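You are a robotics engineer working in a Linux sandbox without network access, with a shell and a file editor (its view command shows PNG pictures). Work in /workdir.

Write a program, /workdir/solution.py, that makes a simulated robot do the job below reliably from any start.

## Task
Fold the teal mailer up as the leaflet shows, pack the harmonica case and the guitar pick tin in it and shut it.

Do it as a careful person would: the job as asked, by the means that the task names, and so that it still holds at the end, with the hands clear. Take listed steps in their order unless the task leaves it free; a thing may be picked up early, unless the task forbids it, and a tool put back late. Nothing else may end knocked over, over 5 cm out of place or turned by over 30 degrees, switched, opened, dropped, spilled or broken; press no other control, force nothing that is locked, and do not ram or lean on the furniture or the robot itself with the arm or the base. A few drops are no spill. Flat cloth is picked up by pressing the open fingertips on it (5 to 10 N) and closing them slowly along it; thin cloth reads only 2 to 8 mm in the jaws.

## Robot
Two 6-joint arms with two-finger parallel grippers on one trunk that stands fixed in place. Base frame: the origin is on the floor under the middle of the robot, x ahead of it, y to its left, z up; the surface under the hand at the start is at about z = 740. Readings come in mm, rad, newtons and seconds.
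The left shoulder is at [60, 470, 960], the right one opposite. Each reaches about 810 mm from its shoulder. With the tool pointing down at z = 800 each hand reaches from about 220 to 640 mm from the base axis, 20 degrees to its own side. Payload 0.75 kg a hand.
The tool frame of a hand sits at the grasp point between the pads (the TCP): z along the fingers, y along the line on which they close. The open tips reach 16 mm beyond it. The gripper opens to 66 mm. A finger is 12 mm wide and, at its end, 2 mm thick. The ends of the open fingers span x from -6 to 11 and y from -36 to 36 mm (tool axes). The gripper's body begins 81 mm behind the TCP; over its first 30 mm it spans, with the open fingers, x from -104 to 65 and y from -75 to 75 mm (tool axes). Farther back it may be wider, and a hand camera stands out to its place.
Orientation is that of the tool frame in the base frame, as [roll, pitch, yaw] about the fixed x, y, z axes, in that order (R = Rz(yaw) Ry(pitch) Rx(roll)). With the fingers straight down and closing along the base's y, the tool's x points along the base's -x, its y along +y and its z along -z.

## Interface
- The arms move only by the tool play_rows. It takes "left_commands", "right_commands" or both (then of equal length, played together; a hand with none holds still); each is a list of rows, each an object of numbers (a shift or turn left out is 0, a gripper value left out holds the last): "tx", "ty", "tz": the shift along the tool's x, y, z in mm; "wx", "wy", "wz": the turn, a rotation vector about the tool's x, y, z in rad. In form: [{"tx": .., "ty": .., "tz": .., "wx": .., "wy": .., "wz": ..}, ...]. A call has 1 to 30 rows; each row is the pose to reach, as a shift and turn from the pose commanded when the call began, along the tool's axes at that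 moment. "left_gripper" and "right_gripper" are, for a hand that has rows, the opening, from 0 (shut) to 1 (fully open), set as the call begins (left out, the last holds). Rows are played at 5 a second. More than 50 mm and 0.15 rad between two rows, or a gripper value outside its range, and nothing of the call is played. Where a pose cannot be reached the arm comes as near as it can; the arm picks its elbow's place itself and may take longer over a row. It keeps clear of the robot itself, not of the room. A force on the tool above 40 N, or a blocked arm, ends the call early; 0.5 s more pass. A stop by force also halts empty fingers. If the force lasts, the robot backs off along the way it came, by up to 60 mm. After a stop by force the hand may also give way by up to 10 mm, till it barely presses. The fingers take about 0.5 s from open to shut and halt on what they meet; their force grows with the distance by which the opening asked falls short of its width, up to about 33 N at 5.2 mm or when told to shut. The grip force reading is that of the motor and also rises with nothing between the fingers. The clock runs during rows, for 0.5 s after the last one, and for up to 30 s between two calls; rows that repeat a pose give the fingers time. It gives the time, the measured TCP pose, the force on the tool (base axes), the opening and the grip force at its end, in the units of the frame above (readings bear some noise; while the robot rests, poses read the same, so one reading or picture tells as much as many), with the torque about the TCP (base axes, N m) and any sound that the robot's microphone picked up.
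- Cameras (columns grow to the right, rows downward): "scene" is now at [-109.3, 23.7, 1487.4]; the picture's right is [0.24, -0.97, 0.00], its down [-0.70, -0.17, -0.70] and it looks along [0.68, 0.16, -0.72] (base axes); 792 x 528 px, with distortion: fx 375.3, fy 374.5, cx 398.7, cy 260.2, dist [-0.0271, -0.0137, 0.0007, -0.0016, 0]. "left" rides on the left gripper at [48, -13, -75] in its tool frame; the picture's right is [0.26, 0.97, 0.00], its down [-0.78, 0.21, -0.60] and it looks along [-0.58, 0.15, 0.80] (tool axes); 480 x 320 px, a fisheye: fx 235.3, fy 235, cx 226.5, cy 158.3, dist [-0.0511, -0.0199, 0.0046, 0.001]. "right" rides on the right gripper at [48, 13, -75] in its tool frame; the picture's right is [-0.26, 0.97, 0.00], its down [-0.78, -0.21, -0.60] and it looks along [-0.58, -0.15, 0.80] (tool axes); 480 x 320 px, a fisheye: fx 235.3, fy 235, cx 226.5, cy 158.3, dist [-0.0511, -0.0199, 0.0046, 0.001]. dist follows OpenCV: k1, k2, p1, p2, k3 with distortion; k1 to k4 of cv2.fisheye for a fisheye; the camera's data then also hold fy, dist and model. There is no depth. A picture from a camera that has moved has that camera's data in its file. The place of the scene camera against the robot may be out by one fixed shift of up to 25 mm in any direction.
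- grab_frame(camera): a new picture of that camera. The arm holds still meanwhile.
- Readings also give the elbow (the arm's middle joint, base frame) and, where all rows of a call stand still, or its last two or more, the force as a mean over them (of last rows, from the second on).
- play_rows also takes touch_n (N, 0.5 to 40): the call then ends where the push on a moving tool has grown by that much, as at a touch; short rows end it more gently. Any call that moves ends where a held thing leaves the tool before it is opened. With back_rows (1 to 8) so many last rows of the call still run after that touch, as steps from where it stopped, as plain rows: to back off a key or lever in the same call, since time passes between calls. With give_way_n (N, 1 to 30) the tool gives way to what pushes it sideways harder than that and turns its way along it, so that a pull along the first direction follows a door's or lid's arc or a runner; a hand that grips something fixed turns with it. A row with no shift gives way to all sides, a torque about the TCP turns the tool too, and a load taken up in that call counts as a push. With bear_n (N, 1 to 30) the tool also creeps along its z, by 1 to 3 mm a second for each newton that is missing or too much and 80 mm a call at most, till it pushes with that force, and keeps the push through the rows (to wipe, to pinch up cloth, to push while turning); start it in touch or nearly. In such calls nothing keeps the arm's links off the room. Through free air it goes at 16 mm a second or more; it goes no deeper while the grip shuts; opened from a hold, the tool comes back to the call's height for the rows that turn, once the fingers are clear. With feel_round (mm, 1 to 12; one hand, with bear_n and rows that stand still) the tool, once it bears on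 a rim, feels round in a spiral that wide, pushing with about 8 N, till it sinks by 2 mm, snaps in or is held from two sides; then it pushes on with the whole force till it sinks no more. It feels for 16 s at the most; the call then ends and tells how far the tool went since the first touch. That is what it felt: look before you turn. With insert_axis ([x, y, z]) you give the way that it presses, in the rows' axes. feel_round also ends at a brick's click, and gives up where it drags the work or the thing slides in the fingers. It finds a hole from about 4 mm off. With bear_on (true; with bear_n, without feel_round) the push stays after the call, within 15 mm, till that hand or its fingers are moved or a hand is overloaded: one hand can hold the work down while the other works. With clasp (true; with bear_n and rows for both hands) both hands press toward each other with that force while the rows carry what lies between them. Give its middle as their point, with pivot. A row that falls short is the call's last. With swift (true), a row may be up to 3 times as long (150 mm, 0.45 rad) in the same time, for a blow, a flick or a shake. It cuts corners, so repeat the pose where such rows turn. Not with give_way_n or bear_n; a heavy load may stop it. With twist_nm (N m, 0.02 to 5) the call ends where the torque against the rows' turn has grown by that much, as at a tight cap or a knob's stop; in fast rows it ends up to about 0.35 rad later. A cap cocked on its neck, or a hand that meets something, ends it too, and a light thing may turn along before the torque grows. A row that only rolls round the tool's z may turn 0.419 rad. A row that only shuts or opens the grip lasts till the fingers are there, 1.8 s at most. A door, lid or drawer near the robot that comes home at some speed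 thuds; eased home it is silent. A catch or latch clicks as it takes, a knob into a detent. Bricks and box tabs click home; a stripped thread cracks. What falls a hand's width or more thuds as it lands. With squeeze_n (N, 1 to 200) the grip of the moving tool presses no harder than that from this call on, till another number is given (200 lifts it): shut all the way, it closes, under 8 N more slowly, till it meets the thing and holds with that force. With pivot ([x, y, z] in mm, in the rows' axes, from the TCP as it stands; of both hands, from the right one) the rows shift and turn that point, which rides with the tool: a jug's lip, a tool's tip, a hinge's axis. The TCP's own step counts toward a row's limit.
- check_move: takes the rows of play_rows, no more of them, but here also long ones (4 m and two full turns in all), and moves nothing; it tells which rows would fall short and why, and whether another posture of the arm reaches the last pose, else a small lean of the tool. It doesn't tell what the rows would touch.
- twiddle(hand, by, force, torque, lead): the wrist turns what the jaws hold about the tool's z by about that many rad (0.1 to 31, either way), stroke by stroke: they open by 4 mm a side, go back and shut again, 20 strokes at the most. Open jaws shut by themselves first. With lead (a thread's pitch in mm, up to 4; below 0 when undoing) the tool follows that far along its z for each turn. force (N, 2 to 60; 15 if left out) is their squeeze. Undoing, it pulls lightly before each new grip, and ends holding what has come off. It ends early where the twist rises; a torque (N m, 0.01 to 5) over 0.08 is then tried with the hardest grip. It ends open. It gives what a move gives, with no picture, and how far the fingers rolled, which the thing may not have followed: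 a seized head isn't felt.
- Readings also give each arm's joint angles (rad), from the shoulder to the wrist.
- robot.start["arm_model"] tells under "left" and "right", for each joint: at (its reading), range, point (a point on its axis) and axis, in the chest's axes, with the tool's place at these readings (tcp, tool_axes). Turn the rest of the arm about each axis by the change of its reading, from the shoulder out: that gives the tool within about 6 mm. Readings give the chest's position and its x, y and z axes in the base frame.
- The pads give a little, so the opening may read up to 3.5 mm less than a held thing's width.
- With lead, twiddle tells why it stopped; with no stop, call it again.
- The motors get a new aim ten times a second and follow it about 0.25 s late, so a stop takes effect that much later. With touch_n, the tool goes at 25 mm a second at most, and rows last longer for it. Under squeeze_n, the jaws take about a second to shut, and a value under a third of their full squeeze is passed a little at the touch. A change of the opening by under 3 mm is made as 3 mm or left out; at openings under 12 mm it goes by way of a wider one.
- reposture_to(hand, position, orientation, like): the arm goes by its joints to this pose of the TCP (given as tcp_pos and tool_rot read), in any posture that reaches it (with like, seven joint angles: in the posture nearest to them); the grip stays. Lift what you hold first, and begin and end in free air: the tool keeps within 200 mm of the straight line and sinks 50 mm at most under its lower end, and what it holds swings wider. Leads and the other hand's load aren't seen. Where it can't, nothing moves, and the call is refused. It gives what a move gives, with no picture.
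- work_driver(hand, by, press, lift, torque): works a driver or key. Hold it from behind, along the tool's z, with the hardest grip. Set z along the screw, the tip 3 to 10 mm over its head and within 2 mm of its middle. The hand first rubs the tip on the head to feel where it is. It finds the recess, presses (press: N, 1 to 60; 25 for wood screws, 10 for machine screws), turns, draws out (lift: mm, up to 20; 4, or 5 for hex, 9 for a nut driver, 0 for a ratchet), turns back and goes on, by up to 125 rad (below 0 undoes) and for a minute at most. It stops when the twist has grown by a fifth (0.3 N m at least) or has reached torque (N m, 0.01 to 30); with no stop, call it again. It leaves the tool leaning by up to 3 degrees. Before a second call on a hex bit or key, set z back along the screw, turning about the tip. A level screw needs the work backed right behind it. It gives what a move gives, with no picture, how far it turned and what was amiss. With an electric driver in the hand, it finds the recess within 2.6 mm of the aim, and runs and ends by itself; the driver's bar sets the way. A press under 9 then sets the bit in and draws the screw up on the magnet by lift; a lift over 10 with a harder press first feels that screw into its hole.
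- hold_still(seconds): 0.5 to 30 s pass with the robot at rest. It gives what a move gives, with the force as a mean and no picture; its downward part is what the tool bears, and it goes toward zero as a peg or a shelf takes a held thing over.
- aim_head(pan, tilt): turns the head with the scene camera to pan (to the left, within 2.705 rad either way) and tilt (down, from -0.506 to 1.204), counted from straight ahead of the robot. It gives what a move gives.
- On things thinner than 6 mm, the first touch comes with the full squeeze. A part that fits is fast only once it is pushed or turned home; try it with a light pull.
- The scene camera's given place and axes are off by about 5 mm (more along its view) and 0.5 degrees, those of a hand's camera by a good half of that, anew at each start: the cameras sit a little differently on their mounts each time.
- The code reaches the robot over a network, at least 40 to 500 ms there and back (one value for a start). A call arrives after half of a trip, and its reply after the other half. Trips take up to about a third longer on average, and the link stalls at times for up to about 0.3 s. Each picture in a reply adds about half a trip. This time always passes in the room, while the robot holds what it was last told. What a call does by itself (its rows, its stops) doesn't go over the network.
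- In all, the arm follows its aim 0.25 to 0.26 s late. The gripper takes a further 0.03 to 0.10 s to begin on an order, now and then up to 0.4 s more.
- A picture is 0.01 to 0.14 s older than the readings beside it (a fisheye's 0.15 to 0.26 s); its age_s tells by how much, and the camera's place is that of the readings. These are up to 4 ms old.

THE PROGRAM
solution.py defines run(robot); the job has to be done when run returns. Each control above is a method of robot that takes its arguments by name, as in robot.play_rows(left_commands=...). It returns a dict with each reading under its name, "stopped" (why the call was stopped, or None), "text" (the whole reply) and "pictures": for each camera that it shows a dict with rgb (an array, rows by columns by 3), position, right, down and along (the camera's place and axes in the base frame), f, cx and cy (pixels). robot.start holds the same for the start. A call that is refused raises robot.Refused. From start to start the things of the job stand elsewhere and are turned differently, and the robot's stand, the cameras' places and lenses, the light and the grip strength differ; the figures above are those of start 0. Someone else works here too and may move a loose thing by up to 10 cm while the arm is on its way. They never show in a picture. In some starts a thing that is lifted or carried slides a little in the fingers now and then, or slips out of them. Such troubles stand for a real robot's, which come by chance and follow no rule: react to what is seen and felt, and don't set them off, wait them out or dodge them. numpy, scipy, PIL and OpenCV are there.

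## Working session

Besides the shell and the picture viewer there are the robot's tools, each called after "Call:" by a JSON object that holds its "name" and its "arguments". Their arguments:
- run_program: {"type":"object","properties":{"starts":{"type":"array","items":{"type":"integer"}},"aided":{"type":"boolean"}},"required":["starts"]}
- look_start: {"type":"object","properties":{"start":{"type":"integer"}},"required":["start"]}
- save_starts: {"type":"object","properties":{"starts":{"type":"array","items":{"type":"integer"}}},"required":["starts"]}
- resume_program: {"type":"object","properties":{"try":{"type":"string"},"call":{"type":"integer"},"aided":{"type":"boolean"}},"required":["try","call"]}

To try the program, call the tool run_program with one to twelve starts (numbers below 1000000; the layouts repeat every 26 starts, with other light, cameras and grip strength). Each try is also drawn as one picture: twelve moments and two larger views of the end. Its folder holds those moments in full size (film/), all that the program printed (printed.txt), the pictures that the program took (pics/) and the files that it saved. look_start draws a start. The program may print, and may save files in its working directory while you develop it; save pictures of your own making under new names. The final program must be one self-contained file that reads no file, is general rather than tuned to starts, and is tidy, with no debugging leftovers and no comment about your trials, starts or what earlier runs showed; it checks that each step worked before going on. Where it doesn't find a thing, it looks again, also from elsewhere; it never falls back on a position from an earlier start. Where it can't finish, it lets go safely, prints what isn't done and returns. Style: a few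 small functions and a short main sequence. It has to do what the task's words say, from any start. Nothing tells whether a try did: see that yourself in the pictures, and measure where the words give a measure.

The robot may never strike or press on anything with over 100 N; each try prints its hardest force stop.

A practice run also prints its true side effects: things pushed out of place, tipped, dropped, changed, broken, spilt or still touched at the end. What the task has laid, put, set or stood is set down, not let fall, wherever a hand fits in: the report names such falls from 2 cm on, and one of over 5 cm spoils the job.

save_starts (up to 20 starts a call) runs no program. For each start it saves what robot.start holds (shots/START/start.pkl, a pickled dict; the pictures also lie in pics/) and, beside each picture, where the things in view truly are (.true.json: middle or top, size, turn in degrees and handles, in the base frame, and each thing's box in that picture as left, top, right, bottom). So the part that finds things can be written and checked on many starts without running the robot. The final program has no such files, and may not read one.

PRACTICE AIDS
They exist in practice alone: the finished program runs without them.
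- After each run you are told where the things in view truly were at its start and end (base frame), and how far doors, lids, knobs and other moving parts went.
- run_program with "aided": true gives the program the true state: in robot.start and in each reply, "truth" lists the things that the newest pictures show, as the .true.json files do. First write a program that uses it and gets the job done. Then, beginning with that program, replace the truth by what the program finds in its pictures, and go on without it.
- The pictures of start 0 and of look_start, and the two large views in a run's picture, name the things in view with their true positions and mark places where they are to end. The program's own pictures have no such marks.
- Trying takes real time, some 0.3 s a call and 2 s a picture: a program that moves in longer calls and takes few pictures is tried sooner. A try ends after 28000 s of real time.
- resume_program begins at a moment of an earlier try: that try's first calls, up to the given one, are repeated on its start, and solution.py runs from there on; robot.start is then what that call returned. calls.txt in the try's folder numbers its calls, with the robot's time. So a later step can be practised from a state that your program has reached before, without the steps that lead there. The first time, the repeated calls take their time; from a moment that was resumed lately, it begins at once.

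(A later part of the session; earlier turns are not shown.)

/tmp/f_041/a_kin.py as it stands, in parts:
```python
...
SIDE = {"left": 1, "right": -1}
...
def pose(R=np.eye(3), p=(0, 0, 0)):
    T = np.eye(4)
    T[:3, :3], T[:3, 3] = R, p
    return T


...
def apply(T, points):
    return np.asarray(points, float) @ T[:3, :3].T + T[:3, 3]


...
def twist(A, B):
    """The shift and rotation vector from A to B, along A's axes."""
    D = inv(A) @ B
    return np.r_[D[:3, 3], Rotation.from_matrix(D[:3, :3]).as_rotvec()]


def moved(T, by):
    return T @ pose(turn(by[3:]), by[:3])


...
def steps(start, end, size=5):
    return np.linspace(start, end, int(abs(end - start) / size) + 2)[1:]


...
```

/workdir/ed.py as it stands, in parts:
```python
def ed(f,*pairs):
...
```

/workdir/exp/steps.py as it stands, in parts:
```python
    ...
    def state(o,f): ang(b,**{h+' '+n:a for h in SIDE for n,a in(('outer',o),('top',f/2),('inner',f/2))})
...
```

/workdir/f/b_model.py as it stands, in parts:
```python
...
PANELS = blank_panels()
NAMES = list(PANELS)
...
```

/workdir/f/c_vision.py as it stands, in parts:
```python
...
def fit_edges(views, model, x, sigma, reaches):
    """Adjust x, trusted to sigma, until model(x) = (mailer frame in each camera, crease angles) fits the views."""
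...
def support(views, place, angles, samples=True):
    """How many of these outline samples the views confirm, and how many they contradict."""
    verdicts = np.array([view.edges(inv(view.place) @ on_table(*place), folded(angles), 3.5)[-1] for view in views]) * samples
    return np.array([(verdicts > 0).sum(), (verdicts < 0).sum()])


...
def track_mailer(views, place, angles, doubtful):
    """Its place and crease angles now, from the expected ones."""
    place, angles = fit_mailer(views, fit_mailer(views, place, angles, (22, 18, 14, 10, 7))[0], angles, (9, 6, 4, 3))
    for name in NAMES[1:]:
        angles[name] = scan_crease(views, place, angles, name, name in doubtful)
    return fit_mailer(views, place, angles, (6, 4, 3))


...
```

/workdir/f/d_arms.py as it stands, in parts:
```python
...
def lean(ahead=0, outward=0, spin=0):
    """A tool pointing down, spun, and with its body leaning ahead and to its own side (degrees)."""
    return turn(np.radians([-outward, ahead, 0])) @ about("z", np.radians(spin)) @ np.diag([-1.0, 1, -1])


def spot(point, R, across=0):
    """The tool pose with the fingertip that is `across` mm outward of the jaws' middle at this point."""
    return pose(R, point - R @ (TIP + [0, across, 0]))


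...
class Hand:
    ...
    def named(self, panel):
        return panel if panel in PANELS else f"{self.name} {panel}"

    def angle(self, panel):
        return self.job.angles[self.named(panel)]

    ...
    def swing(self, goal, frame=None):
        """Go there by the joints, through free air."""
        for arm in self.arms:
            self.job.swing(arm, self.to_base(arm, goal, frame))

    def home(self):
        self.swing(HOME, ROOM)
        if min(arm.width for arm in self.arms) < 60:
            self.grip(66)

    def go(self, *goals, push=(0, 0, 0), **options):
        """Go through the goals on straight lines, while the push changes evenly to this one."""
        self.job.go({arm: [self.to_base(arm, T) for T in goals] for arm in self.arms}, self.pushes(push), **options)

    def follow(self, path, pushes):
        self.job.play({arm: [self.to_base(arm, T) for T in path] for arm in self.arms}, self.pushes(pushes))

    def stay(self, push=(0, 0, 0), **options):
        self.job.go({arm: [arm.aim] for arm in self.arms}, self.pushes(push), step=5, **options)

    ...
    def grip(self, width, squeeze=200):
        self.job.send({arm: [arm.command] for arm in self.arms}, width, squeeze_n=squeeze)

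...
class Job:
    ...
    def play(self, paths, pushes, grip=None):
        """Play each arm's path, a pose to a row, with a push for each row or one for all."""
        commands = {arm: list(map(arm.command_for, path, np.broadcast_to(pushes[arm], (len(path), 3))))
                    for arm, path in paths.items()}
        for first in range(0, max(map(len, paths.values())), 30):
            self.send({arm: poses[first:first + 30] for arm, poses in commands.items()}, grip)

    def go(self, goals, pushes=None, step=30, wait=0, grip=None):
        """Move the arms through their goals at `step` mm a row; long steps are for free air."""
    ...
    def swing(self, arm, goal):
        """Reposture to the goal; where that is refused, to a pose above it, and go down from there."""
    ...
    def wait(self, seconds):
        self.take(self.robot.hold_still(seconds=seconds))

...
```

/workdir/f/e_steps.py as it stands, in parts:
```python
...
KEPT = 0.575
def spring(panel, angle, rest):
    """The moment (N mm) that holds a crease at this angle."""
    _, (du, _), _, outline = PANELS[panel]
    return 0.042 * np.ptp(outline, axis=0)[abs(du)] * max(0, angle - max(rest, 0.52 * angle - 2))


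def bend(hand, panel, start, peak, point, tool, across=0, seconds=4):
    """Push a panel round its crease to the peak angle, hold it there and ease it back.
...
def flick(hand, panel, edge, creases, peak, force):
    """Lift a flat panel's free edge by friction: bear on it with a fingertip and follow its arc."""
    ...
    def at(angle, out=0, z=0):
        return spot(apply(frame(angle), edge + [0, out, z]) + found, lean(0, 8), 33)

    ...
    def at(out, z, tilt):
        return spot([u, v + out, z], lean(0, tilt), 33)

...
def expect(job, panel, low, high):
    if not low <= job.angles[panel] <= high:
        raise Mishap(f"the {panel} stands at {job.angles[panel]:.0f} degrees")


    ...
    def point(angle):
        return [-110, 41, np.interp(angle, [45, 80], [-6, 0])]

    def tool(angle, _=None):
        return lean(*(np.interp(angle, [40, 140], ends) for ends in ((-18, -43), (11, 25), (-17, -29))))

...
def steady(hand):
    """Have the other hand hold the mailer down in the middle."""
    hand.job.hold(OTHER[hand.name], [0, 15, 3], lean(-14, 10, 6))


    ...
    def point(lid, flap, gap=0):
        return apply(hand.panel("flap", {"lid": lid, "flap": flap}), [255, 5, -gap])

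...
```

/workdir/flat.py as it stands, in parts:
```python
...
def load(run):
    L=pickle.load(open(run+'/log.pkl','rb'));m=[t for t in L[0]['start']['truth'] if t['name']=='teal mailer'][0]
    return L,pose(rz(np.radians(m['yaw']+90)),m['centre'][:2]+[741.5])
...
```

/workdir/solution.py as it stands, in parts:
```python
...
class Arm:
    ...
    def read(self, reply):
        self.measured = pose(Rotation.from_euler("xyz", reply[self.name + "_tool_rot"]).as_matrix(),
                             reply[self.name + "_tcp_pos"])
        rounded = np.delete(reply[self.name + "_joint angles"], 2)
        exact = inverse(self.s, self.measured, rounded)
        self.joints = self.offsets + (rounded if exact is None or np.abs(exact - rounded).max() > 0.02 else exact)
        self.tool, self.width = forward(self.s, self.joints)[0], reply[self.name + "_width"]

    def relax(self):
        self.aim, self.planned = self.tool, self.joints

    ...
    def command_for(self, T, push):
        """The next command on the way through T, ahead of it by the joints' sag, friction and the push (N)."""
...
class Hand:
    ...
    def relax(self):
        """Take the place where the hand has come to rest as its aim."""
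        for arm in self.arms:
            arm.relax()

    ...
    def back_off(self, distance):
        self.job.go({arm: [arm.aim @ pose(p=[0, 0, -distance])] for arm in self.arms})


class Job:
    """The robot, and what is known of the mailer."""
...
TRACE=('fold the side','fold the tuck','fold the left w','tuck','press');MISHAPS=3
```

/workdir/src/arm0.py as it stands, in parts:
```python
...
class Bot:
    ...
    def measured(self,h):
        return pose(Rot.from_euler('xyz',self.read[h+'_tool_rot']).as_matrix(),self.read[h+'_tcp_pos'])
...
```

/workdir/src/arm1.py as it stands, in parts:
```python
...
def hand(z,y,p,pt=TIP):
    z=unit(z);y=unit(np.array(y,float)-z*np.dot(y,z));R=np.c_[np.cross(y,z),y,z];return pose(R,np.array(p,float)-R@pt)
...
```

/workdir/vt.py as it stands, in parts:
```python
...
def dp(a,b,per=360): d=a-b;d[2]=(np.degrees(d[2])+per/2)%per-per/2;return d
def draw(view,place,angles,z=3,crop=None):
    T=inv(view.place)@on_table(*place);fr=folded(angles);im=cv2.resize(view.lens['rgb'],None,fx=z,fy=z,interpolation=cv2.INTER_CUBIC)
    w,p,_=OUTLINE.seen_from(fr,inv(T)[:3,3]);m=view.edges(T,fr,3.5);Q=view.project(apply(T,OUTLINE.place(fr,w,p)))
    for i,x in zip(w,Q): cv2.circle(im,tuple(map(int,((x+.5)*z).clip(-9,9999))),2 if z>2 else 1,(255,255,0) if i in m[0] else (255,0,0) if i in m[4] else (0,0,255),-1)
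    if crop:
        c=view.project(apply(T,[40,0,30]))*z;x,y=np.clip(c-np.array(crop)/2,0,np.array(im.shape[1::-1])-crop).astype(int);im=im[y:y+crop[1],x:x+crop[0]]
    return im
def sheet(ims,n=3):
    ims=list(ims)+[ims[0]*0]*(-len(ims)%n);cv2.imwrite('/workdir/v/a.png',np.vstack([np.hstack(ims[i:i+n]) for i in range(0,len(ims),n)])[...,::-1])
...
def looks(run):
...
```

View /workdir/runs/043_start1/film.png

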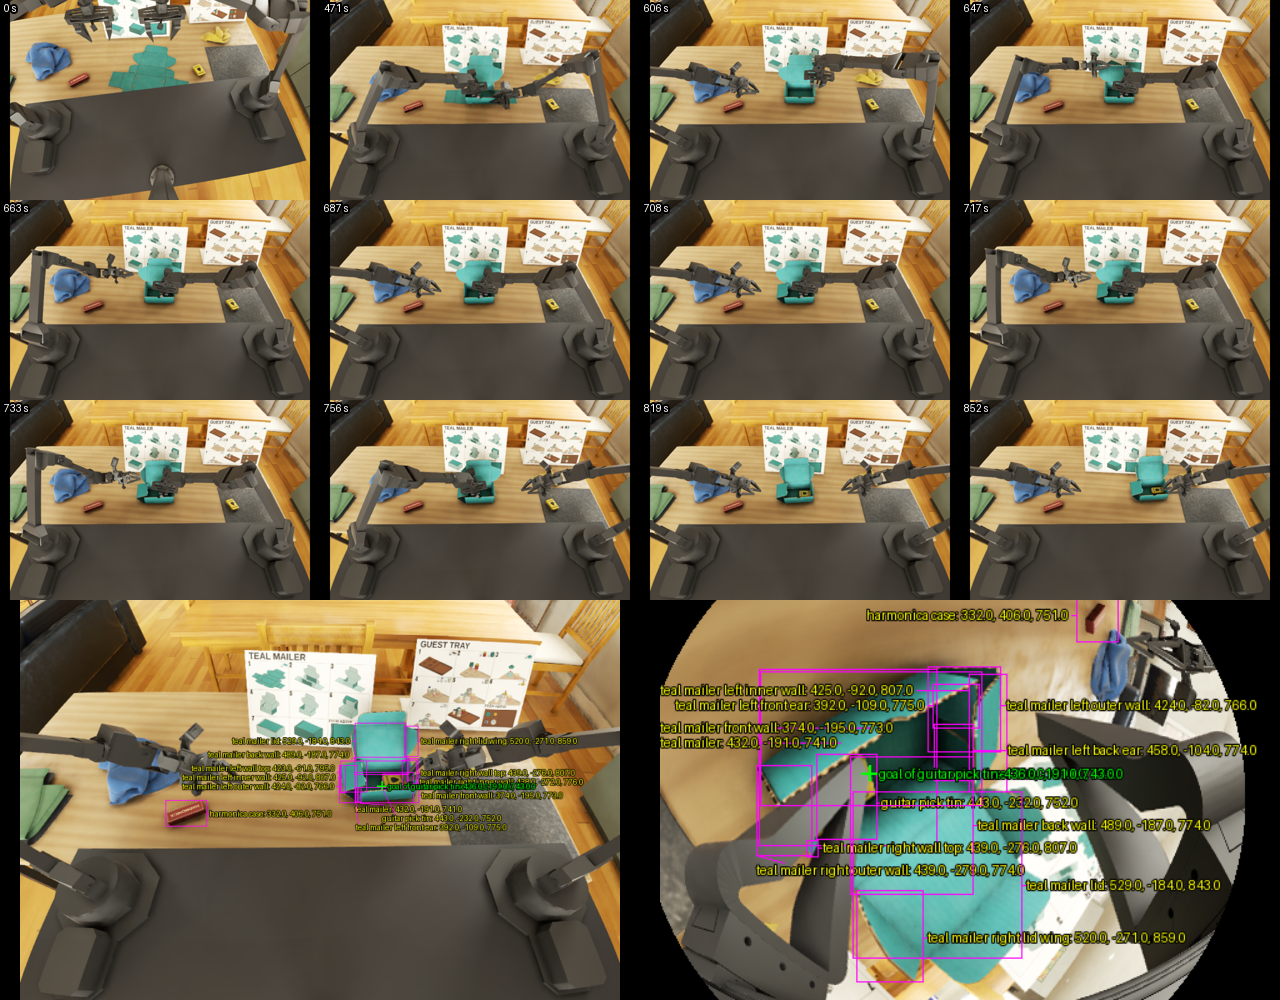

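```bash
cd /workdir && ./rep 043_start1 'pack the pick' | grep -v '^ *\[' | cut -c1-240 | sed -n 1,26p; python3 - <<'E'
import pickle,numpy as np
np.set_printoptions(suppress=True,precision=2,linewidth=200)
L=pickle.load(open('/workdir/runs/043_start1/log.pkl','rb'))
for e in L:
    if e['kind']=='move' and 805<e['t']<818: print(round(e['t'],1),e['where'],e['arms']['right']['joints'],e['arms']['right']['tool'][:3,3],e['arms']['right']['aim'][:3,3])
print([e for e in L if e['kind']=='move' and e['t']<813.5][-1]['reply'])
E
```

```text
== 043_start1 t=851
  !! 683 MISHAP fold the left wing: Mishap('the left wing stands at -1 degrees')
   785 pack:2          l 2,8,7 lag -2,3,-2 F -4,4,1 w0.0
   787 pack:2          l -27,30,108 lag 0,1,-1 F 3,-4,-2 w0.0
   789 pack:2          l -78,213,140 lag -0,-0,-0 F 3,-1,-1 w0.0
   791 pack:2          l -77,215,140 lag -1,-1,-0 F 2,-0,-2 w66.0
   792 pick:4         
   795 pick:6          r -95,435,77 lag 0,1,-0 F -3,0,0 w66.0
   796 pick:16         r -93,435,30 lag -1,-0,-1 F 1,0,2 w66.0
   798 pick:17         r -93,434,7 lag -0,1,0 F 1,0,2 w66.0
   800 pick:18         r -94,434,6 lag 1,1,1 F -1,0,2 w45.0
   804 pack:6          r 3,254,33 lag 1,-1,0 F -4,3,0 w45.0
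 804 pack pick tin          413 12 2 e-1,2,-0 |  | SEEN ri 119(102) lfe 34(90) lbe -1(90) 
   810 pack:8          r 2,32,35 lag 2,1,1 F 0,-1,2 w45.0
   812 pack:9          r 2,35,7 lag 2,-2,4 F -3,2,1 w45.0
   813 pack:10         r 2,35,7 lag 2,-3,4 F -2,3,2 w55.2
  !! 813 REFUSED play_rows row 1 steps farther than a row can; nothing moved
  !! 813 MISHAP pack the pick tin: Refused('row 1 steps farther than a row can; nothing moved')
   814                 r 2,35,5 lag -0,-0,1 F -3,4,1 w65.1
   816                 r 3,33,96 lag -0,2,1 F 1,-2,-2 w65.1
   819                 r -89,234,142 lag -1,0,-2 F 3,-0,-2 w65.1
 819 pack pick tin          416 19 4 e-1,2,0 |  | SEEN lfe 32(90) lbe -0(90) ri 120(102) rfe 76(90) rbe 79(90) 
   826 pick:4         
   829 pick:6          r 3,39,75 lag 2,0,2 F -4,5,0 w65.1
   830 pick:16         r -6,42,29 lag 1,-1,0 F 1,-1,1 w65.1
   832 pick:17         r -6,42,5 lag 1,-1,2 F -1,1,1 w65.1
810.1 pack:8 [ 0.9   1.01  0.83  0.    1.3  -0.71] [416.02 -17.45 790.88] [418.07 -18.11 791.98]
811.7 pack:9 [ 0.9   1.05  0.83  0.    1.27 -0.71] [416.23 -20.41 763.3 ] [418.07 -18.11 766.98]
812.9 pack:10 [ 0.9   1.05  0.83  0.    1.27 -0.71] [415.93 -20.6  762.82] [418.07 -18.11 766.98]
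814.5  [ 0.9   1.06  0.83  0.01  1.27 -0.71] [416.04 -20.69 761.34] [415.93 -20.6  762.82]
816.1  [ 0.9   0.97  0.71  0.    1.49 -0.71] [417.25 -18.32 851.84] [416.86 -19.97 852.81]
{'stopped': None, 'text': "time_s: 812.9\nleft_tcp_pos: [337.2, 240.5, 893.2]\nleft_tool_rot: [-2.379, 0.302, 3.112]\nleft_contact_force: [1.6, -1.2, -2.1]\nleft_mean force: [2.57, -0.77, -1.7]\nleft_wrist_torque: [-0.09, 0.06, -0.1]\nleft_width: 66.0\nleft_grasp_force: 0.0\nleft_joint angles: [0.361, 0.005, 0.0, 2.433, 1.365, 0.639, -0.925]\nleft_elbow: [116.9, 447.9, 1260.0]\nright_tcp_pos: [418.0, -19.2, 760.8]\nright_tool_rot: [-3.112, -0.025, -1.531]\nright_contact_force: [-1.8, -2.8, 2.4]\nright_mean force: [-2.26, -3.19, 1.39]\nright_wrist_torque: [-0.09, 0.06, 0.03]\nright_width: 55.2\nright_grasp_force: 0.2\nright_joint angles: [0.913, 1.059, 0.0, 0.831, -0.042, 1.25, -0.686]\nright_elbow: [237.9, -240.0, 1054.8]\nright joints allow a turn about the tool's z of: [3.665, -2.269]\nchest position: [-0.0, 0.0, 959.9]\nchest axes: [[1.0, 0.0, 0.0], [0.0, 1.0, 0.0], [0.0, 0.0, 1.0]]\nhead pan, tilt: [0.0, 0.951]", 'time_s': 812.9, 'left_tcp_pos': [337.2, 240.5, 893.2], 'left_tool_rot': [-2.379, 0.302, 3.112], 'left_contact_force': [1.6, -1.2, -2.1], 'left_mean force': [2.57, -0.77, -1.7], 'left_wrist_torque': [-0.09, 0.06, -0.1], 'left_width': 66.0, 'left_grasp_force': 0.0, 'left_joint angles': [0.361, 0.005, 0.0, 2.433, 1.365, 0.639, -0.925], 'left_elbow': [116.9, 447.9, 1260.0], 'right_tcp_pos': [418.0, -19.2, 760.8], 'right_tool_rot': [-3.112, -0.025, -1.531], 'right_contact_force': [-1.8, -2.8, 2.4], 'right_mean force': [-2.26, -3.19, 1.39], 'right_wrist_torque': [-0.09, 0.06, 0.03], 'right_width': 55.2, 'right_grasp_force': 0.2, 'right_joint angles': [0.913, 1.059, 0.0, 0.831, -0.042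, 1.25, -0.686], 'right_elbow': [237.9, -240.0, 1054.8], "right joints allow a turn about the tool's z of": [3.665, -2.269], 'chest position': [-0.0, 0.0, 959.9], 'chest axes': [[1.0, 0.0, 0.0], [0.0, 1.0, 0.0], [0.0, 0.0, 1.0]], 'head pan, tilt': [0.0, 0.951]}
```

```bash
cd /workdir && python3 - <<'E'
import pickle,numpy as np
g={};exec(open('runs/043_start1/solution.py').read().split('# ======== dev')[0],g);globals().update(g)
np.set_printoptions(suppress=True,precision=3,linewidth=200)
L=pickle.load(open('/workdir/runs/043_start1/log.pkl','rb'))
e=[e for e in L if e['kind']=='move' and e['t']<813.5][-1]
class R:
    start=e['reply']
    def play_rows(s,**k):
        print(np.array([list(r.values()) for r in k['right_commands']]));return e['reply']
job=Job(R());a=job.arms['right'];a.offsets=e['arms']['right']['offsets'];a.read(e['reply']);a.relax()
a.command=a.command_for(e['arms']['right']['aim'],np.zeros(3));print(a.aim)
job.hands['right'].back_off(90)
E
grep -n -A3 -B3 '812.9' runs/043_start1/calls.txt; cat runs/043_start1/printed.txt; diff <(cat f/[a-g]_*.py) <(sed '/^# ======== dev/,$d' runs/043_start1/solution.py)
```

```text
[[  0.034  -0.999  -0.002 418.068]
 [ -0.999  -0.034   0.002 -18.107]
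 [ -0.002   0.002  -1.    766.984]
 [  0.      0.      0.      1.   ]]
[[  1.039  -0.979 -30.03   -0.002   0.004   0.002]
 [  1.45   -2.45  -60.053  -0.002   0.004   0.005]
 [  1.878  -3.869 -90.064  -0.001   0.005   0.009]]
515-515 804.8 s grab_frame
516-516 810.1 s play_rows
517-517 811.7 s play_rows
518:518 812.9 s play_rows
519-519 814.5 s play_rows
520-520 816.1 s play_rows
521-521 818.9 s reposture_to
fold the left wing: the left wing stands at -1 degrees
pack the pick tin: row 1 steps farther than a row can; nothing moved
pack the pick tin: the mailer isn't seen as expected
pack the pick tin: the mailer isn't seen as expected
Not done: pack the pick tin, push the pick tin forward, pack the harmonica case, tuck the wings in, tuck the flap in, press the lid shut
1299a1300
> 
```

```bash
cd /workdir && cat > replay.py <<'E'
"replay a run's program offline on its logged replies; prints the arguments of refused calls"
import pickle,sys,numpy as np,cv2
r='/workdir/runs/'+sys.argv[1]
g={};exec(open(r+'/solution.py').read().split('# ======== dev')[0],g)
np.set_printoptions(suppress=True,precision=3,linewidth=200)
L=pickle.load(open(r+'/log.pkl','rb'));Q=[e for e in L if e['kind']!='note' or e['text'].startswith('REFUSED')]
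class R:
    class Refused(Exception): pass
    start=pickle.load(open('/workdir/shots/%s/start.pkl'%sys.argv[1].split('start')[1],'rb'))
    def aim_head(s,**k): pass
    def grab_frame(s,camera):
        e=Q.pop(0)
        assert e['kind']=='pic' and e['cam']==camera,(e['kind'],e['t'])
        return dict(pictures={camera:dict(e['data'],rgb=cv2.imdecode(e['data']['rgb'],1))})
    def move(s,**k):
        e=Q.pop(0)
        if e['kind']=='note':
            print(e,{a:np.array([list(x.values()) for x in v]) if 'comm' in a else v for a,v in k.items()});raise s.Refused('x')
        assert e['kind']=='move'
        if e['step'].startswith(TRACE): Q.pop(0)
        return e['reply']
    play_rows=reposture_to=hold_still=move
exec(open(r+'/solution.py').read().split('\n')[-2])
def look(job,*d):
    while Q[0]['kind']!='look': Q.pop(0)
    e=Q.pop(0);job.place,job.angles=e['place'],dict(e['angles'])
    if not e['ok']: raise g['Mishap']('lost')
g['Job'].look=look
g['run'](R())
E
time python3 replay.py 043_start1 2>&1 | tail -20
```

```text
fold the left wing: the left wing stands at -1 degrees
{'kind': 'note', 'text': 'REFUSED play_rows row 1 steps farther than a row can; nothing moved', 't': 812.9} {'right_commands': array([[  -5.202,   -6.989,  -47.379,    0.027,   -0.031,    0.004],
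       [  -4.111,   -7.414,  -69.911,    0.027,   -0.031,    0.006],
       [  -3.004,   -7.81 ,  -92.435,    0.027,   -0.03 ,    0.008],
       [  -1.882,   -8.169, -114.948,    0.028,   -0.03 ,    0.01 ]])}
pack the pick tin: x
pack the pick tin: lost
pack the pick tin: lost
Not done: pack the pick tin, push the pick tin forward, pack the harmonica case, tuck the wings in, tuck the flap in, press the lid shut
real	0m3.287s
user	0m3.952s
sys	0m0.248s
```

```bash
cd /workdir && cat > /tmp/r2.py <<'E'
src=open('/workdir/replay.py').read().replace("g['run'](R())","")
exec(src)
old=g['Job'].send
def send(job,commands,*a,**k):
    if 803<Q[0]['t']<815:
        for arm,p in commands.items(): print(Q[0]['t'],arm.name,len(p),'cmd',arm.command[:3,3],'->',p[0][:3,3],p[-1][:3,3],'aim',arm.aim[:3,3],'meas',arm.measured[:3,3],arm.push,arm.offsets,arm.trim)
    return old(job,commands,*a,**k)
g['Job'].send=send
g['run'](R())
E
python3 /tmp/r2.py 043_start1 | cut -c1-300
```

```text
fold the left wing: the left wing stands at -1 degrees
803.7 right 15 cmd [ 336.255 -421.007  762.518] -> [ 338.307 -420.969  778.014] [ 429.363 -231.337  792.469] aim [ 423.341 -235.932  788.984] meas [ 334.6 -421.4  761. ] [0. 0. 0.] [-0.013 -0.004 -0.     0.045  0.016 -0.023] [[-0.     0.001  0.002 -0.002 -0.001  0.001]
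 [ 0.001  0.     0.     0.004 -0.     0.006]]
810.1 right 18 cmd [ 429.363 -231.337  792.469] -> [ 432.986 -229.086  820.312] [420.041 -13.511 793.902] aim [418.068 -18.107 791.984] meas [ 424.9 -236.4  787.1] [0. 0. 0.] [-0.013 -0.004 -0.     0.045  0.016 -0.023] [[-0.001  0.001  0.003 -0.001 -0.002  0.001]
 [ 0.001 -0.    -0.001  0.005 -0.001  0.006]]
811.7 right 4 cmd [420.041 -13.511 793.902] -> [424.271 -12.644 790.797] [422.089 -15.312 768.3  ] aim [418.068 -18.107 766.984] meas [418.2 -16.  788.9] [0. 0. 0.] [-0.013 -0.004 -0.     0.045  0.016 -0.023] [[ 0.    -0.     0.004 -0.001 -0.003  0.001]
 [ 0.001 -0.001  0.     0.005  0.     0.005]]
812.9 right 1 cmd [422.089 -15.312 768.3  ] -> [422.089 -15.312 768.3  ] [422.089 -15.312 768.3  ] aim [418.068 -18.107 766.984] meas [418.3 -19.  761.3] [0. 0. 0.] [-0.013 -0.004 -0.     0.045  0.016 -0.023] [[ 0.    -0.     0.004 -0.001 -0.003  0.001]
 [ 0.001 -0.001  0.     0.005  0.     0.005]]
812.9 right 4 cmd [422.089 -15.312 768.3  ] -> [426.789  -9.553 815.896] [425.132 -12.409 883.476] aim [418.225 -18.295 856.983] meas [418.  -19.2 760.8] [0. 0. 0.] [-0.013 -0.004 -0.     0.045  0.016 -0.023] [[ 0.    -0.     0.004 -0.001 -0.003  0.001]
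 [ 0.001 -0.001  0.     0.005  0.     0.005]]
{'kind': 'note', 'text': 'REFUSED play_rows row 1 steps farther than a row can; nothing moved', 't': 812.9} {'right_commands': array([[  -5.202,   -6.989,  -47.379,    0.027,   -0.031,    0.004],
       [  -4.111,   -7.414,  -69.911,    0.027,   -0.031,    0.006],
       [  -3.004,   -7.81 ,  -92.435,    0.027,   -0.03 ,    0.008],
       [  -1.882,   -8.169, -114.948,    0.028,   -0.03 ,    0.01 ]])}
pack the pick tin: x
814.5 right 1 cmd [422.089 -15.312 768.3  ] -> [422.089 -15.312 768.3  ] [422.089 -15.312 768.3  ] aim [415.929 -20.602 762.819] meas [418.  -19.2 760.8] [0. 0. 0.] [-0.013 -0.004 -0.     0.045  0.016 -0.023] [[ 0.    -0.     0.004 -0.001 -0.003  0.001]
 [ 0.001 -0.001  0.     0.005  0.     0.005]]
pack the pick tin: lost
pack the pick tin: lost
Not done: pack the pick tin, push the pick tin forward, pack the harmonica case, tuck the wings in, tuck the flap in, press the lid shut
```

```bash
cd /workdir && cat ed.py t5.py
python3 - <<'E'
from ed import ed
ed('a_kin','''def sind(''','''def subdivided(starts, goals, limits):
    """Paths of equal length from the starts through the goals, in steps within the limits (mm, rad)."""
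    paths = {key: [start] for key, start in zip(goals, starts)}
    for stage in zip(*goals.values()):
        legs = np.array([twist(path[-1], goal) for path, goal in zip(paths.values(), stage)])
        count = 1 + int((np.linalg.norm(legs.reshape(-1, 2, 3), axis=2) / limits).max())
        for path, leg in zip(paths.values(), legs):
            path += [moved(path[-1], leg * (k + 1) / count) for k in range(count)]
    return {key: path[1:] for key, path in paths.items()}


def sind(''')
ed('d_arms','''        for first in range(0, max(map(len, paths.values())), 30):''','''        commands = subdivided([arm.command for arm in paths], commands, (45, 0.14))
        for first in range(0, max(map(len, commands.values())), 30):''',
'''        paths = {arm: [arm.aim] for arm in goals}…        self.play(paths, {arm''','''        paths = subdivided([arm.aim for arm in goals], goals, (step, 0.1))
        paths = {arm: path + path[-1:] * wait for arm, path in paths.items()}
''')
ed('b_model','''def folded(''','''LOCKED = {"outer": 90, "top": 90, "inner": 90, "front ear": 90, "back ear": 90}
SPRUNG = {"outer": 50, "top": 48, "inner": 62}


def with_side(angles, side, state):
    return {**angles, **{f"{side} {panel}": angle for panel, angle in state.items()}}


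def is_locked(angles, name):
    """Whether this crease belongs to a side wall whose tabs are home."""
    side, _, panel = name.partition(" ")
    return panel in LOCKED and angles[side + " inner"] + angles[side + " top"] > 170


def folded(''')
ed('b_model','''NAMES = list(PANELS)


LOCKED''','''NAMES = list(PANELS)
LOCKED''')
ed('c_vision','''    x = fit_edges(views, model, np.r_[place, guess], np.r_[15, 15, 0.1, np.where(np.abs(guess) < 3, 1, 8)], reaches)''',
'''    doubt = [0 if is_locked(angles, name) else 1 if abs(angles[name]) < 3 else 8 for name in NAMES[1:]]
    x = fit_edges(views, model, np.r_[place, guess], np.r_[15, 15, 0.1, doubt], reaches)''',
'''    if not doubtful and support(''','''    if is_locked(angles, name) or not doubtful and support(''',
'''    for name in NAMES[1:]:
        angles[name] = scan''','''    for side in SIDE:
        if angles[side + " inner"] + angles[side + " top"] > 80:
            angles = max((with_side(angles, side, state) for state in (LOCKED, SPRUNG)),
                         key=lambda option: support(views, place, option) @ [1, -1])
    for name in NAMES[1:]:
        angles[name] = scan''')
E
python3 t5.py 043_start1 | tail -22 | cut -c1-250
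```

```text
def ed(f,*pairs):
    f='/workdir/f/'+f+'.py';s=open(f).read()
    for a,b in zip(pairs[::2],pairs[1::2]):
        if '…' in a:
            x,y=a.split('…');assert s.count(x)==1,(x,s.count(x));i=s.index(x);j=s.index(y,i+len(x));s=s[:i]+b+s[j:]
        else:
            assert s.count(a)==1,(a,s.count(a));s=s.replace(a,b)
    open(f,'w').write(s)
from vt import *
import multiprocessing as mp
short=lambda k:''.join(w[0] for w in k.split()) if ' ' in k else k[:2].upper()
def one(run):
  out=[];rng=np.random.default_rng(0)
  for e,V,tp,TA in looks(run):
    if e['doubt'] and len(e['doubt'])<5:
      views=V();s='%4d'%e['t']
      for off in (-50,):
        t=time.time();A=dict(TA);A[e['doubt'][0]]+=off*np.sign(A[e['doubt'][0]]);place,A=track_mailer(views,e["before"]["place"],A,e["doubt"])
        s+=' | %s %s '%(dp(place,tp).round(),support(views,place,A))+' '.join('%s %.0f(%.0f)'%(short(k),A[k],TA[k]) for k in A if k in e['doubt'] or abs(A[k]-TA[k])>5)
      out.append(s+' %.1fs'%(time.time()-t))
  return '\n'.join(out)
with mp.Pool(2) as p: print(*p.map(one,sys.argv[1:]),sep='\n\n')
 135 | [-3.  1.  0.] [290  35] BA 40(40) lbe 6(6) 0.5s
 206 | [-2.  2.  1.] [315  40] lbe -46(-43) rbe -47(-43) 0.9s
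 262 | [-2.  1.  0.] [363  40] FR 53(52) lfe 3(3) 0.7s
 305 | [-1.  1.  0.] [502  51] lfe -25(-27) rfe -26(-27) 0.7s
 357 | [-1.  1.  1.] [519  44] lbe 100(98) 0.7s
 394 | [-1.  1.  0.] [509  44] lfe 78(97) 0.6s
 446 | [-1.  1. -0.] [311 122] BA 108(83) LI 58(-41) lw 9(1) rbe 48(99) rw 38(0) 1.0s
 483 | [-1.  2.  0.] [517  43] rfe 78(98) 0.4s
 516 | [-1.  3. -0.] [451  57] BA 107(83) LI 42(-42) ro 49(49) ri 25(8) rw 78(0) 1.0s
 565 | [-1. -1.  1.] [432  51] lo 48(49) li 22(7) 1.2s
 610 | [-1.  2.  0.] [850 105] lt 90(70) li 90(109) rt 90(75) ri 90(104) 0.6s
 657 | [-0.  0.  1.] [457  62] LI -47(-46) FL 56(56) lt 90(69) li 90(109) rt 90(77) ri 90(102) 0.9s
 683 | [-1.  1.  1.] [437  67] lt 90(69) li 90(108) lw 3(1) rt 90(77) ri 90(102) 0.7s
 738 | [-1.  0.  1.] [427  56] lfe 95(90) lw 65(66) rt 90(77) ri 90(102) 0.7s
 782 | [-1.  2. -1.] [498  62] lw 71(66) rt 90(77) ri 90(102) rw 67(1) 0.7s
```

```bash
cd /workdir && cat > t6.py <<'E'
"re-track every look of the runs offline, carrying the state along; prints errors against the truth"
from vt import *
import multiprocessing as mp
short=lambda k:''.join(w[0] for w in k.split()) if ' ' in k else k[:2].upper()
def one(run):
  out=[run];old=None;last=''
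  for e,V,tp,TA in looks(run):
    views=V();B=e['before']['angles'];A={k:B[k] if old is None or B[k]!=old[k] else A[k] for k in B};old=e['angles']
    place,A=track_mailer(views,e["before"]["place"],A,e["doubt"])
    bad=[k for k in A if abs(A[k]-TA[k])>(22 if k.endswith(('top','inner')) else 7)];s=support(views,place,A)
    if bad!=last or s[0]<4*s[1] or np.abs(dp(place,tp)).max()>4: out.append('%4d %-16s %s %s '%(e['t'],e['step'][-16:],dp(place,tp).round(),s)+' '.join('%s %.0f(%.0f)'%(short(k),A[k],TA[k]) for k in bad))
    last=bad
  return '\n'.join(out)
with mp.Pool(2) as p: print(*p.map(one,sys.argv[1:]),sep='\n')
E
python3 t6.py 043_start1 043_start7 043_start15 | cut -c1-200
python3 - <<'E'
from vt import *
for e,V,tp,TA in looks('043_start1'):
    if int(e['t'])==516:
        vs=V();sheet([cv2.resize(draw(v,e['place'],TA,3,(1200,800)) if v.cam=='scene' else draw(v,e['place'],TA,3),(900,600)) for v in vs],2)
E
```

```text
043_start1
  90 ld the back wall [-3.  1.  0.] [519   4] 
 177 ld the back wall [-2.  1.  1.] [317  29] rw -27(0)
 206 ld the back wall [-2.  1.  1.] [312  40] 
 224 d the front wall [-3.  2.  1.] [367  44] rw -8(0)
 305 d the front wall [-1.  1. -0.] [503  52] 
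 446 e right back ear [-1.  2. -0.] [504  46] lfe 106(97)
 565 se the left side [-1. -0.  1.] [452  44] 
 693 ld the left wing [-1.  1.  0.] [746 143] lfe 1(90)
 782 d the right wing [-1.  2. -1.] [502  63] lfe 33(90) rw 67(1)
 803 ack the pick tin [-1.  1. -0.] [680  77] lfe 33(90)
 836 ack the pick tin [-12. 191.  -1.] [109 561] FR 114(82) BA 101(86) LI 41(-42) lt 108(50) lfe 36(90) ro 52(90) rt 56(79) ri 70(100) rbe -47(90) rw -33(68)
 850 ack the pick tin [ 24. 201. -18.] [127 625] FR 110(83) BA 111(86) LI 34(-42) lfe 36(90) rw 78(68)
043_start7
 100 ld the back wall [-3.  1.  0.] [658   8] 
 531 e the right side [-0.  3. -0.] [497  30] rbe 92(99)
 588 d the side walls [-1.  1.  0.] [825  78] 
 622 d the side walls [71. -2. -3.] [335 476] FR 48(82) BA -41(78) LI 22(-44) lbe 81(88) lfe 77(88) ro 60(49) rt 114(45)
 622 d the side walls [72. -4. -4.] [330 417] FR 47(82) BA -46(78) LI 33(-44) FL 107(0) lbe 78(88) lfe 75(88) ro 90(49) rt 90(45) ri 90(60)
 622 d the side walls [74. -5. -4.] [336 409] FR 46(82) BA -52(78) LI 45(-44) FL 105(0) lo 42(50) lbe 75(88) lfe 75(88) ro 90(49) rt 90(45) ri 90(60)
043_start15
 104 ld the back wall [-1. -2. -1.] [745  14] 
 486 e the right side [ 1. -0. -1.] [512  49] rfe 105(98)
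 560 se the left side [ 0. -2. -1.] [843  98] lfe 106(97) rfe 109(98)
 647 d the side walls [129.   0. -54.] [199 672] FR 109(83) BA 114(80) LI 31(-48) lo 90(51) lt 90(37) li 90(58) ro 90(52) rt 90(46) ri 90(59) rw 78(1)
 647 d the side walls [113.   4. -49.] [189 634] FR 111(83) BA 118(80) LI 19(-48) lo 90(51) lt 90(37) li 90(58) lw -21(1) ro 90(52) rt 90(46) ri 90(59) rw 82(1)
```

View /workdir/v/a.png

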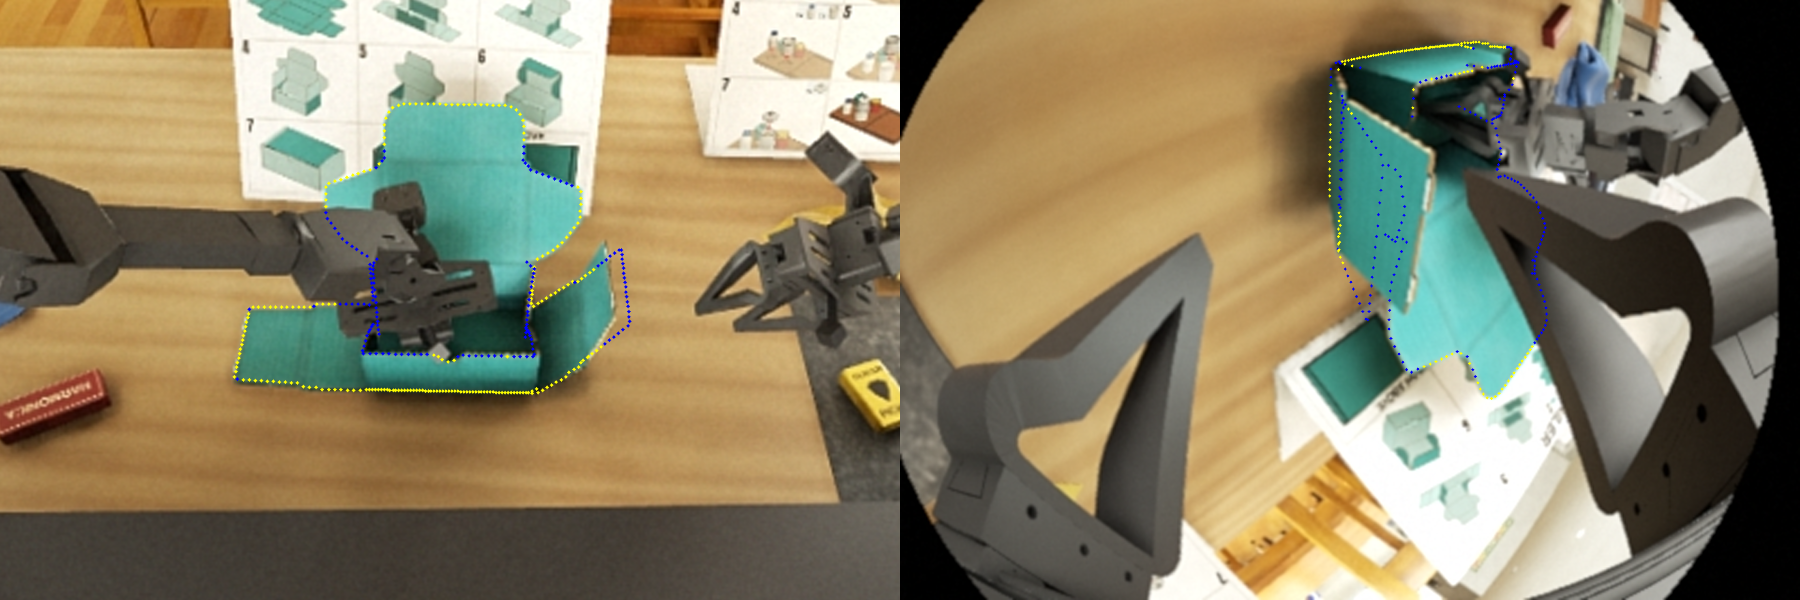

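```bash
cd /workdir && python3 - <<'E'
from ed import ed
ed('c_vision','''    return max([angles[name], *range(-60, 115, 6)],…

def track''','''    best = max([angles[name], *range(-60, 115, 6)],
               key=lambda a: support(views, place, {**angles, name: a}, samples) @ [1, -0.5] - min(9, abs(a - angles[name]) / 3))
    return max([angles[name], best], key=lambda a: support(views, place, {**angles, name: a}) @ [1, -1])
''','''    for name in NAMES[1:]:
        angles[name] = scan''','''    for name in dict.fromkeys([*doubtful, *NAMES[1:]]):
        angles[name] = scan''')
ed('e_steps','''def bend(…def flick(''','''def bend(hand, panel, start, peak, point, tool, across=0, yielding=lambda angle: {}):
    """Push a panel round its crease to the peak angle, hold it there and ease it back.

    At each angle, the fingertip bears on the panel at point(angle), the tool is turned as tool(angle),
    and other creases give way as yielding(angle).
    """
    _, (du, dv), crease, _ = PANELS[hand.named(panel)]

    def sweep(angles, rest):
        frames = [hand.panel(panel, {panel: a, **yielding(a)}) for a in angles]
        hand.follow([spot(apply(M, point(a)), tool(a), across) for a, M in zip(angles, frames)],
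                    [M[:3, 2] * spring(hand.named(panel), a, rest) / (np.dot(point(a), [du, abs(dv), 0]) - crease)
                     for a, M in zip(angles, frames)])

    sweep(steps(start, peak), hand.angle(panel))
    rest = hand.job.angles[hand.named(panel)] = max(hand.angle(panel), KEPT * peak)
    hand.job.wait(seconds)
    sweep(steps(peak, rest - 14), rest)


''','def tool(angle, _=None):','def tool(angle):',
'''    hands.go(at(89, 20, 4, 10), push=[0, -1, -1], step=6, wait=5, grip=0)…def drive_flap''','''    hands.go(at(89, 24, 4, 10), push=[0, -1, -1], step=6, wait=4, grip=0)
    hands.grip(0, squeeze=7)
    hands.go(at(89, 17, 3, 10), push=[0, 0, -10], step=2, wait=4)
    for name in SIDE:
        job.angles = with_side(job.angles, name, LOCKED)
    job.wait(3)
    hands.stay(wait=1)
    hands.grip(22)
    hands.back_off(90)
    hands.home()
    job.look()
    for name in SIDE:
        expect(job, name + " inner", 80, 100)


''',
'''    point, R, start = [166, 112, 0]…    hand.back_off(70)''','''    def yielding(angle):
        return {"back": np.interp(angle, [0, 10], [back, 90]), "lid": lid + np.interp(angle, [0, 15, 40, 70, 102], [0, 8, 14, 13, 8])}

    steady(hand)
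    R, back, lid = hand.panel("lid")[:3, :3] @ lean(0, 86), hand.angle("back"), hand.angle("lid")
    T = spot(apply(hand.panel("wing"), [166, 115, -14]), R, 33)
    hand.swing(T @ pose(p=[0, 0, -50]))
    hand.go(T, step=20)
    bend(hand, "wing", hand.angle("wing") - 10, 104, lambda angle: [166, 115, 0], lambda angle: R, 33, yielding)
''')
E
python3 t6.py 043_start1 043_start7 | cut -c1-200 | head -14; python3 t5.py 043_start1 | tail -10 | cut -c1-150
./build "" && PANELS=1 ALL=1 ONLY="fold the side,fold the left w,fold the right w,pa,pu,tu,pr" python3 dry2.py 1
```

```text
043_start1
  90 ld the back wall [-3.  1.  0.] [519   4] 
 177 ld the back wall [-2.  1.  1.] [317  29] rw -27(0)
 206 ld the back wall [-2.  1.  1.] [312  40] 
 224 d the front wall [-3.  2.  1.] [367  44] rw -8(0)
 305 d the front wall [-1.  1. -0.] [503  52] 
 446 e right back ear [-1.  2. -0.] [504  46] lfe 106(97)
 516 e the right side [-1.  3.  0.] [504  36] lfe 111(97) rt 24(0) rbe 90(99)
 533 se the left side [-1.  1.  1.] [472  46] lfe 109(97) rbe 90(99)
 565 se the left side [-1. -0.  1.] [447  51] 
 576 d the side walls [-1.  1.  0.] [810  95] rbe 92(99)
 610 d the side walls [-1.  2.  0.] [852 103] 
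 693 ld the left wing [-1.  1.  1.] [744 120] lbe 108(90)
 738 ld the left wing [-1.  0.  1.] [431  55] lbe 109(90) lfe 99(90)
 394 | [-1.  1.  0.] [509  44] lfe 78(97) 0.6s
 446 | [-1.  2. -0.] [503  48] rbe 96(99) 0.4s
 483 | [-1.  2.  0.] [517  43] rfe 78(98) 0.4s
 516 | [-1.  3. -0.] [497  42] ro 49(49) ri 25(8) rbe 90(99) 0.8s
 565 | [-1. -0.  1.] [436  42] lo 48(49) li 22(7) 0.9s
 610 | [-1.  2.  0.] [851 104] lt 90(70) li 90(109) rt 90(75) ri 90(104) 0.6s
 657 | [-0.  1.  1.] [456  61] LI -47(-46) FL 56(56) lt 90(69) li 90(109) rt 90(77) ri 90(102) 1.0s
 683 | [-1.  1.  1.] [437  67] lt 90(69) li 90(108) lw 3(1) rt 90(77) ri 90(102) 0.8s
 738 | [-1.  0.  1.] [426  57] lfe 95(90) lw 65(66) rt 90(77) ri 90(102) 0.7s
 782 | [-1.  2. -0.] [499  64] lw 71(66) rt 90(77) ri 90(102) rw 67(1) 0.7s
== start 1 128 calls 1794 rows MISHAP fold the front wall: TypeError("bend() got an unexpected keyword argument 'seconds'")
```

```bash
cd /workdir && python3 - <<'E'
from ed import ed
ed('e_steps',', point, tool, seconds=5)',', point, tool)','hand.job.wait(seconds)','hand.job.wait(5)')
E
./build "" && PANELS=1 ALL=1 ONLY="fold the side,fold the left w,fold the right w,pa,pu,tu,pr" python3 dry2.py 1; ./rep 043_start15 'raise the left' | cut -c1-150 | sed -n 1,60p
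```

```text
[  1.6 -26.4   0.3]
The mailer is packed and shut.
== start 1 416 calls 4863 rows
   l f+/lid: tuck_flap:14(-1) tuck_flap:16(-1) press_lid:5(-1) press_lid:6(-1) press_lid:9(-1)
   l f+/l wing: bend:14(-1) drive_flap:9(0) drive_flap:13(-1) drive_flap:17(-1) tuck_wings:20(-1)
   l jump: fold_sides:12(-0.34)
   l f-/l front ear: fold_sides:16(-1) fold_sides:17(-1)
   r f+/back: pack:10(-1)
   r f+/r wing: bend:14(-1) tuck_wings:20(-1)
   r f-/r front ear: fold_sides:16(-1) fold_sides:17(-1)
   r f+/r inner: fold_sides:11(-1) fold_sides:12(-1) fold_sides:18(-1)
   l f+/l inner: fold_sides:11(-1) fold_sides:12(-1) fold_sides:18(0) fold_sides:22(0)
   l f-/l inner: fold_sides:11(-1) fold_sides:22(-1)
   r f-/r inner: fold_sides:11(-1) fold_sides:22(-1)
   l f+/l outer: fold_sides:11(-1) fold_sides:12(-1) fold_sides:18(-1) fold_sides:22(-1)
   l f+/l top: fold_sides:11(-1) fold_sides:12(-1) fold_sides:22(-1)
   r f+/r outer: fold_sides:11(-1) fold_sides:12(-1) fold_sides:18(-1) fold_sides:22(-1)
   r f+/r top: fold_sides:11(-1) fold_sides:12(-1) fold_sides:18(-1) fold_sides:22(-1)
   l cam/l inner: fold_sides:11(0) fold_sides:12(-1)
   r cam/r inner: fold_sides:11(0) fold_sides:12(-1)
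   l rail/l inner: fold_sides:12(-1) fold_sides:13(0) fold_sides:14(0) fold_sides:15(-1) fold_sides:16(-1) fold_sides:17(-1) fold_sides:18(-1)
   r rail/r inner: fold_sides:12(-1) fold_sides:13(0) fold_sides:14(0) fold_sides:15(-1) fold_sides:16(-1) fold_sides:17(-1) fold_sides:18(-1)
   r jump: fold_sides:12(-0.34)
   hands rail-rail: fold_sides:18(28) fold_sides:22(28) fold_sides:23(28)
   l f+/flap: drive_flap:10(-1) drive_flap:17(0) tuck_flap:14(-1) tuck_flap:16(-1) tuck_flap:18(-1) press_lid:5(-1) press_lid:6(-1)
   l f-/flap: drive_flap:10(-1) drive_flap:13(-1) drive_flap:17(0) tuck_flap:14(-1) tuck_flap:16(-1) tuck_flap:18(-1) press_lid:5(-1) press_lid:6(-1) press_lid:9(-1)
   l f-/lid: press_lid:5(-1) press_lid:6(0) press_lid:9(-1)
   r f+/lid: pack:10(-1) tuck_flap:9(-1) tuck_flap:11(-1) tuck_flap:12(-1) tuck_flap:14(-1) tuck_flap:16(-1) tuck_flap:18(-1)
   l f-/l wing: tuck_wings:20(-1) tuck_wings:23(-1)
   r f-/r wing: tuck_wings:20(-1) tuck_wings:23(-1)
== 043_start15 t=648
   488 steady:2        l 1,15,5 lag 2,0,0 F -3,3,10 w0.0
   490 steady:2        l -25,32,107 lag 0,1,-1 F 4,-4,-1 w0.0
   492 steady:2        l -86,221,142 lag -1,0,-2 F 4,-1,-1 w0.0
   494 steady:2        l -87,221,142 lag -1,0,-2 F 3,-1,-1 w66.0
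   495 steady:2        r -77,228,140 lag -1,0,0 F 3,-2,-1 w0.0
   497 steady:2        r -2,15,189 lag 2,-0,1 F -4,5,-1 w0.0
   499 steady:2        r -0,14,12 lag 0,1,0 F -1,-2,1 w0.0
   500 steady:2        r 0,14,3 lag -0,1,-1 F -1,0,4 w0.0
   501 steady:2        r 0,14,3 lag -0,0,1 F 2,-3,21 w0.0
           [-1.  1.  1.]  rt 16
 501 raise left side        412 1 -0 e1,-2,-0 |  | SEEN rfe 105(98) 
   504 flick:9         l -0,197,50 lag 0,-2,-0 F -4,2,1 w66.0
   505 flick:10        l -0,195,16 lag 0,0,-1 F 1,-0,2 w66.0
   507 flick:11        l -1,196,6 lag 1,-1,-2 F -4,3,12 w66.0
   508 flick:14        l -2,191,5 lag 0,0,0 F -2,6,3 w66.0
   511 flick:17        l -3,155,65 lag 1,-4,5 F -2,4,2 w66.0
   512 flick:18        l -2,158,84 lag 0,-2,-0 F 2,-2,-2 w66.0
   514 get_under:8     l 1,211,34 lag -1,-1,-0 F 1,0,2 w66.0
   515 get_under:9     l -2,211,30 lag 2,-0,-0 F -3,1,5 w65.8
   516 get_under:10    l -1,183,34 lag 1,3,-3 F -3,0,2 w66.0
   518 get_under:13    l 1,221,49 lag -1,-0,-0 F 3,-0,-3 w66.0
           [-1.  2.  0.]  lt 17
 518 raise left side        411 -0 -0 e-0,-3,-0 |  | SEEN rfe 105(98) lt 3(17) 
   520 flick:9         l 1,197,50 lag -1,-1,-0 F 1,-0,-3 w66.0
   521 flick:10        l -0,196,15 lag 0,-1,0 F -0,1,0 w66.0
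   522 flick:11        l 0,197,5 lag -0,-2,-1 F -5,5,12 w66.0
   524 flick:14        l -5,182,6 lag 5,9,-1 F -2,3,2 w66.0
   526 flick:17        l -10,144,64 lag 5,-1,6 F -4,4,0 w66.0
   527 flick:18        l -2,150,83 lag -2,-2,0 F 4,-2,-2 w66.0
   530 get_under:8     l 2,209,34 lag -2,1,-0 F -0,-0,2 w66.0
   531 get_under:9     l 1,210,29 lag -1,1,-0 F 1,0,1 w66.0
   532 get_under:10    l -2,183,33 lag 2,3,-2 F -2,1,2 w66.0
   534 get_under:13    l -1,221,49 lag 1,0,-0 F 3,-1,-3 w66.0
           [0. 2. 0.]  li 4 lo 3
 534 raise left side        411 -0 -0 e-0,-2,-0 |  | SEEN rfe 105(98) 
   536 flick:9         l 1,196,51 lag -1,-0,-1 F -1,0,-3 w66.0
   537 flick:10        l -0,195,15 lag 0,0,-0 F -0,-1,2 w66.0
   538 flick:11        l -1,196,6 lag 1,-0,-2 F -0,2,7 w66.0
   540 flick:14        l -8,179,6 lag 7,13,-0 F -4,3,2 w66.0
   542 flick:17        l -12,140,65 lag 5,-1,5 F -4,3,1 w66.0
   543 flick:18        l -7,147,83 lag -1,-4,1 F 4,-2,-3 w66.0
   546 get_under:8     l 1,211,34 lag -1,-1,-0 F 0,-1,2 w66.0
   547 get_under:9     l 0,210,30 lag -0,0,-1 F -2,0,2 w66.0
   548 get_under:10    l -2,183,33 lag 2,3,-2 F -3,1,1 w66.0
   550 get_under:13    l -0,220,49 lag 0,0,-1 F 4,0,-3 w66.0
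           [0. 2. 0.]  
 550 raise left side        410 -1 -0 e-1,-3,-0 |  | SEEN rfe 105(98) 
  !! 550 MISHAP raise the left side: Mishap("the finger doesn't get under the left inner")
   551                 l 0,221,49 lag 0,-0,0 F 3,-1,-3 w66.0
   552                 l 1,286,113 lag 0,-1,-0 F 2,-1,-3 w66.0
   554                 l -80,225,141 lag -1,0,-1 F 3,-1,-2 w66.0
   555                 r 2,12,3 lag -0,-0,0 F -4,6,6 w0.0
   557                 r -46,44,179 lag 2,-0,3 F -0,-1,-3 w0.0
   559                 r -80,224,140 lag -0,0,-0 F 3,-1,-2 w0.0
   561                 r -81,224,140 lag 0,0,-0 F -1,-1,-0 w66.0
           [1. 3. 0.]  
 561 raise left side        411 -0 -1 e0,-2,-1 |  | SEEN ri 24(8) rt 0(16) lfe 106(97) rfe 109(98) 
   567 steady:2        r -78,225,140 lag -1,0,-0 F 1,-1,-0 w0.0
   569 steady:2        r -1,15,189 lag 1,0,1 F -4,5,-2 w0.0
```

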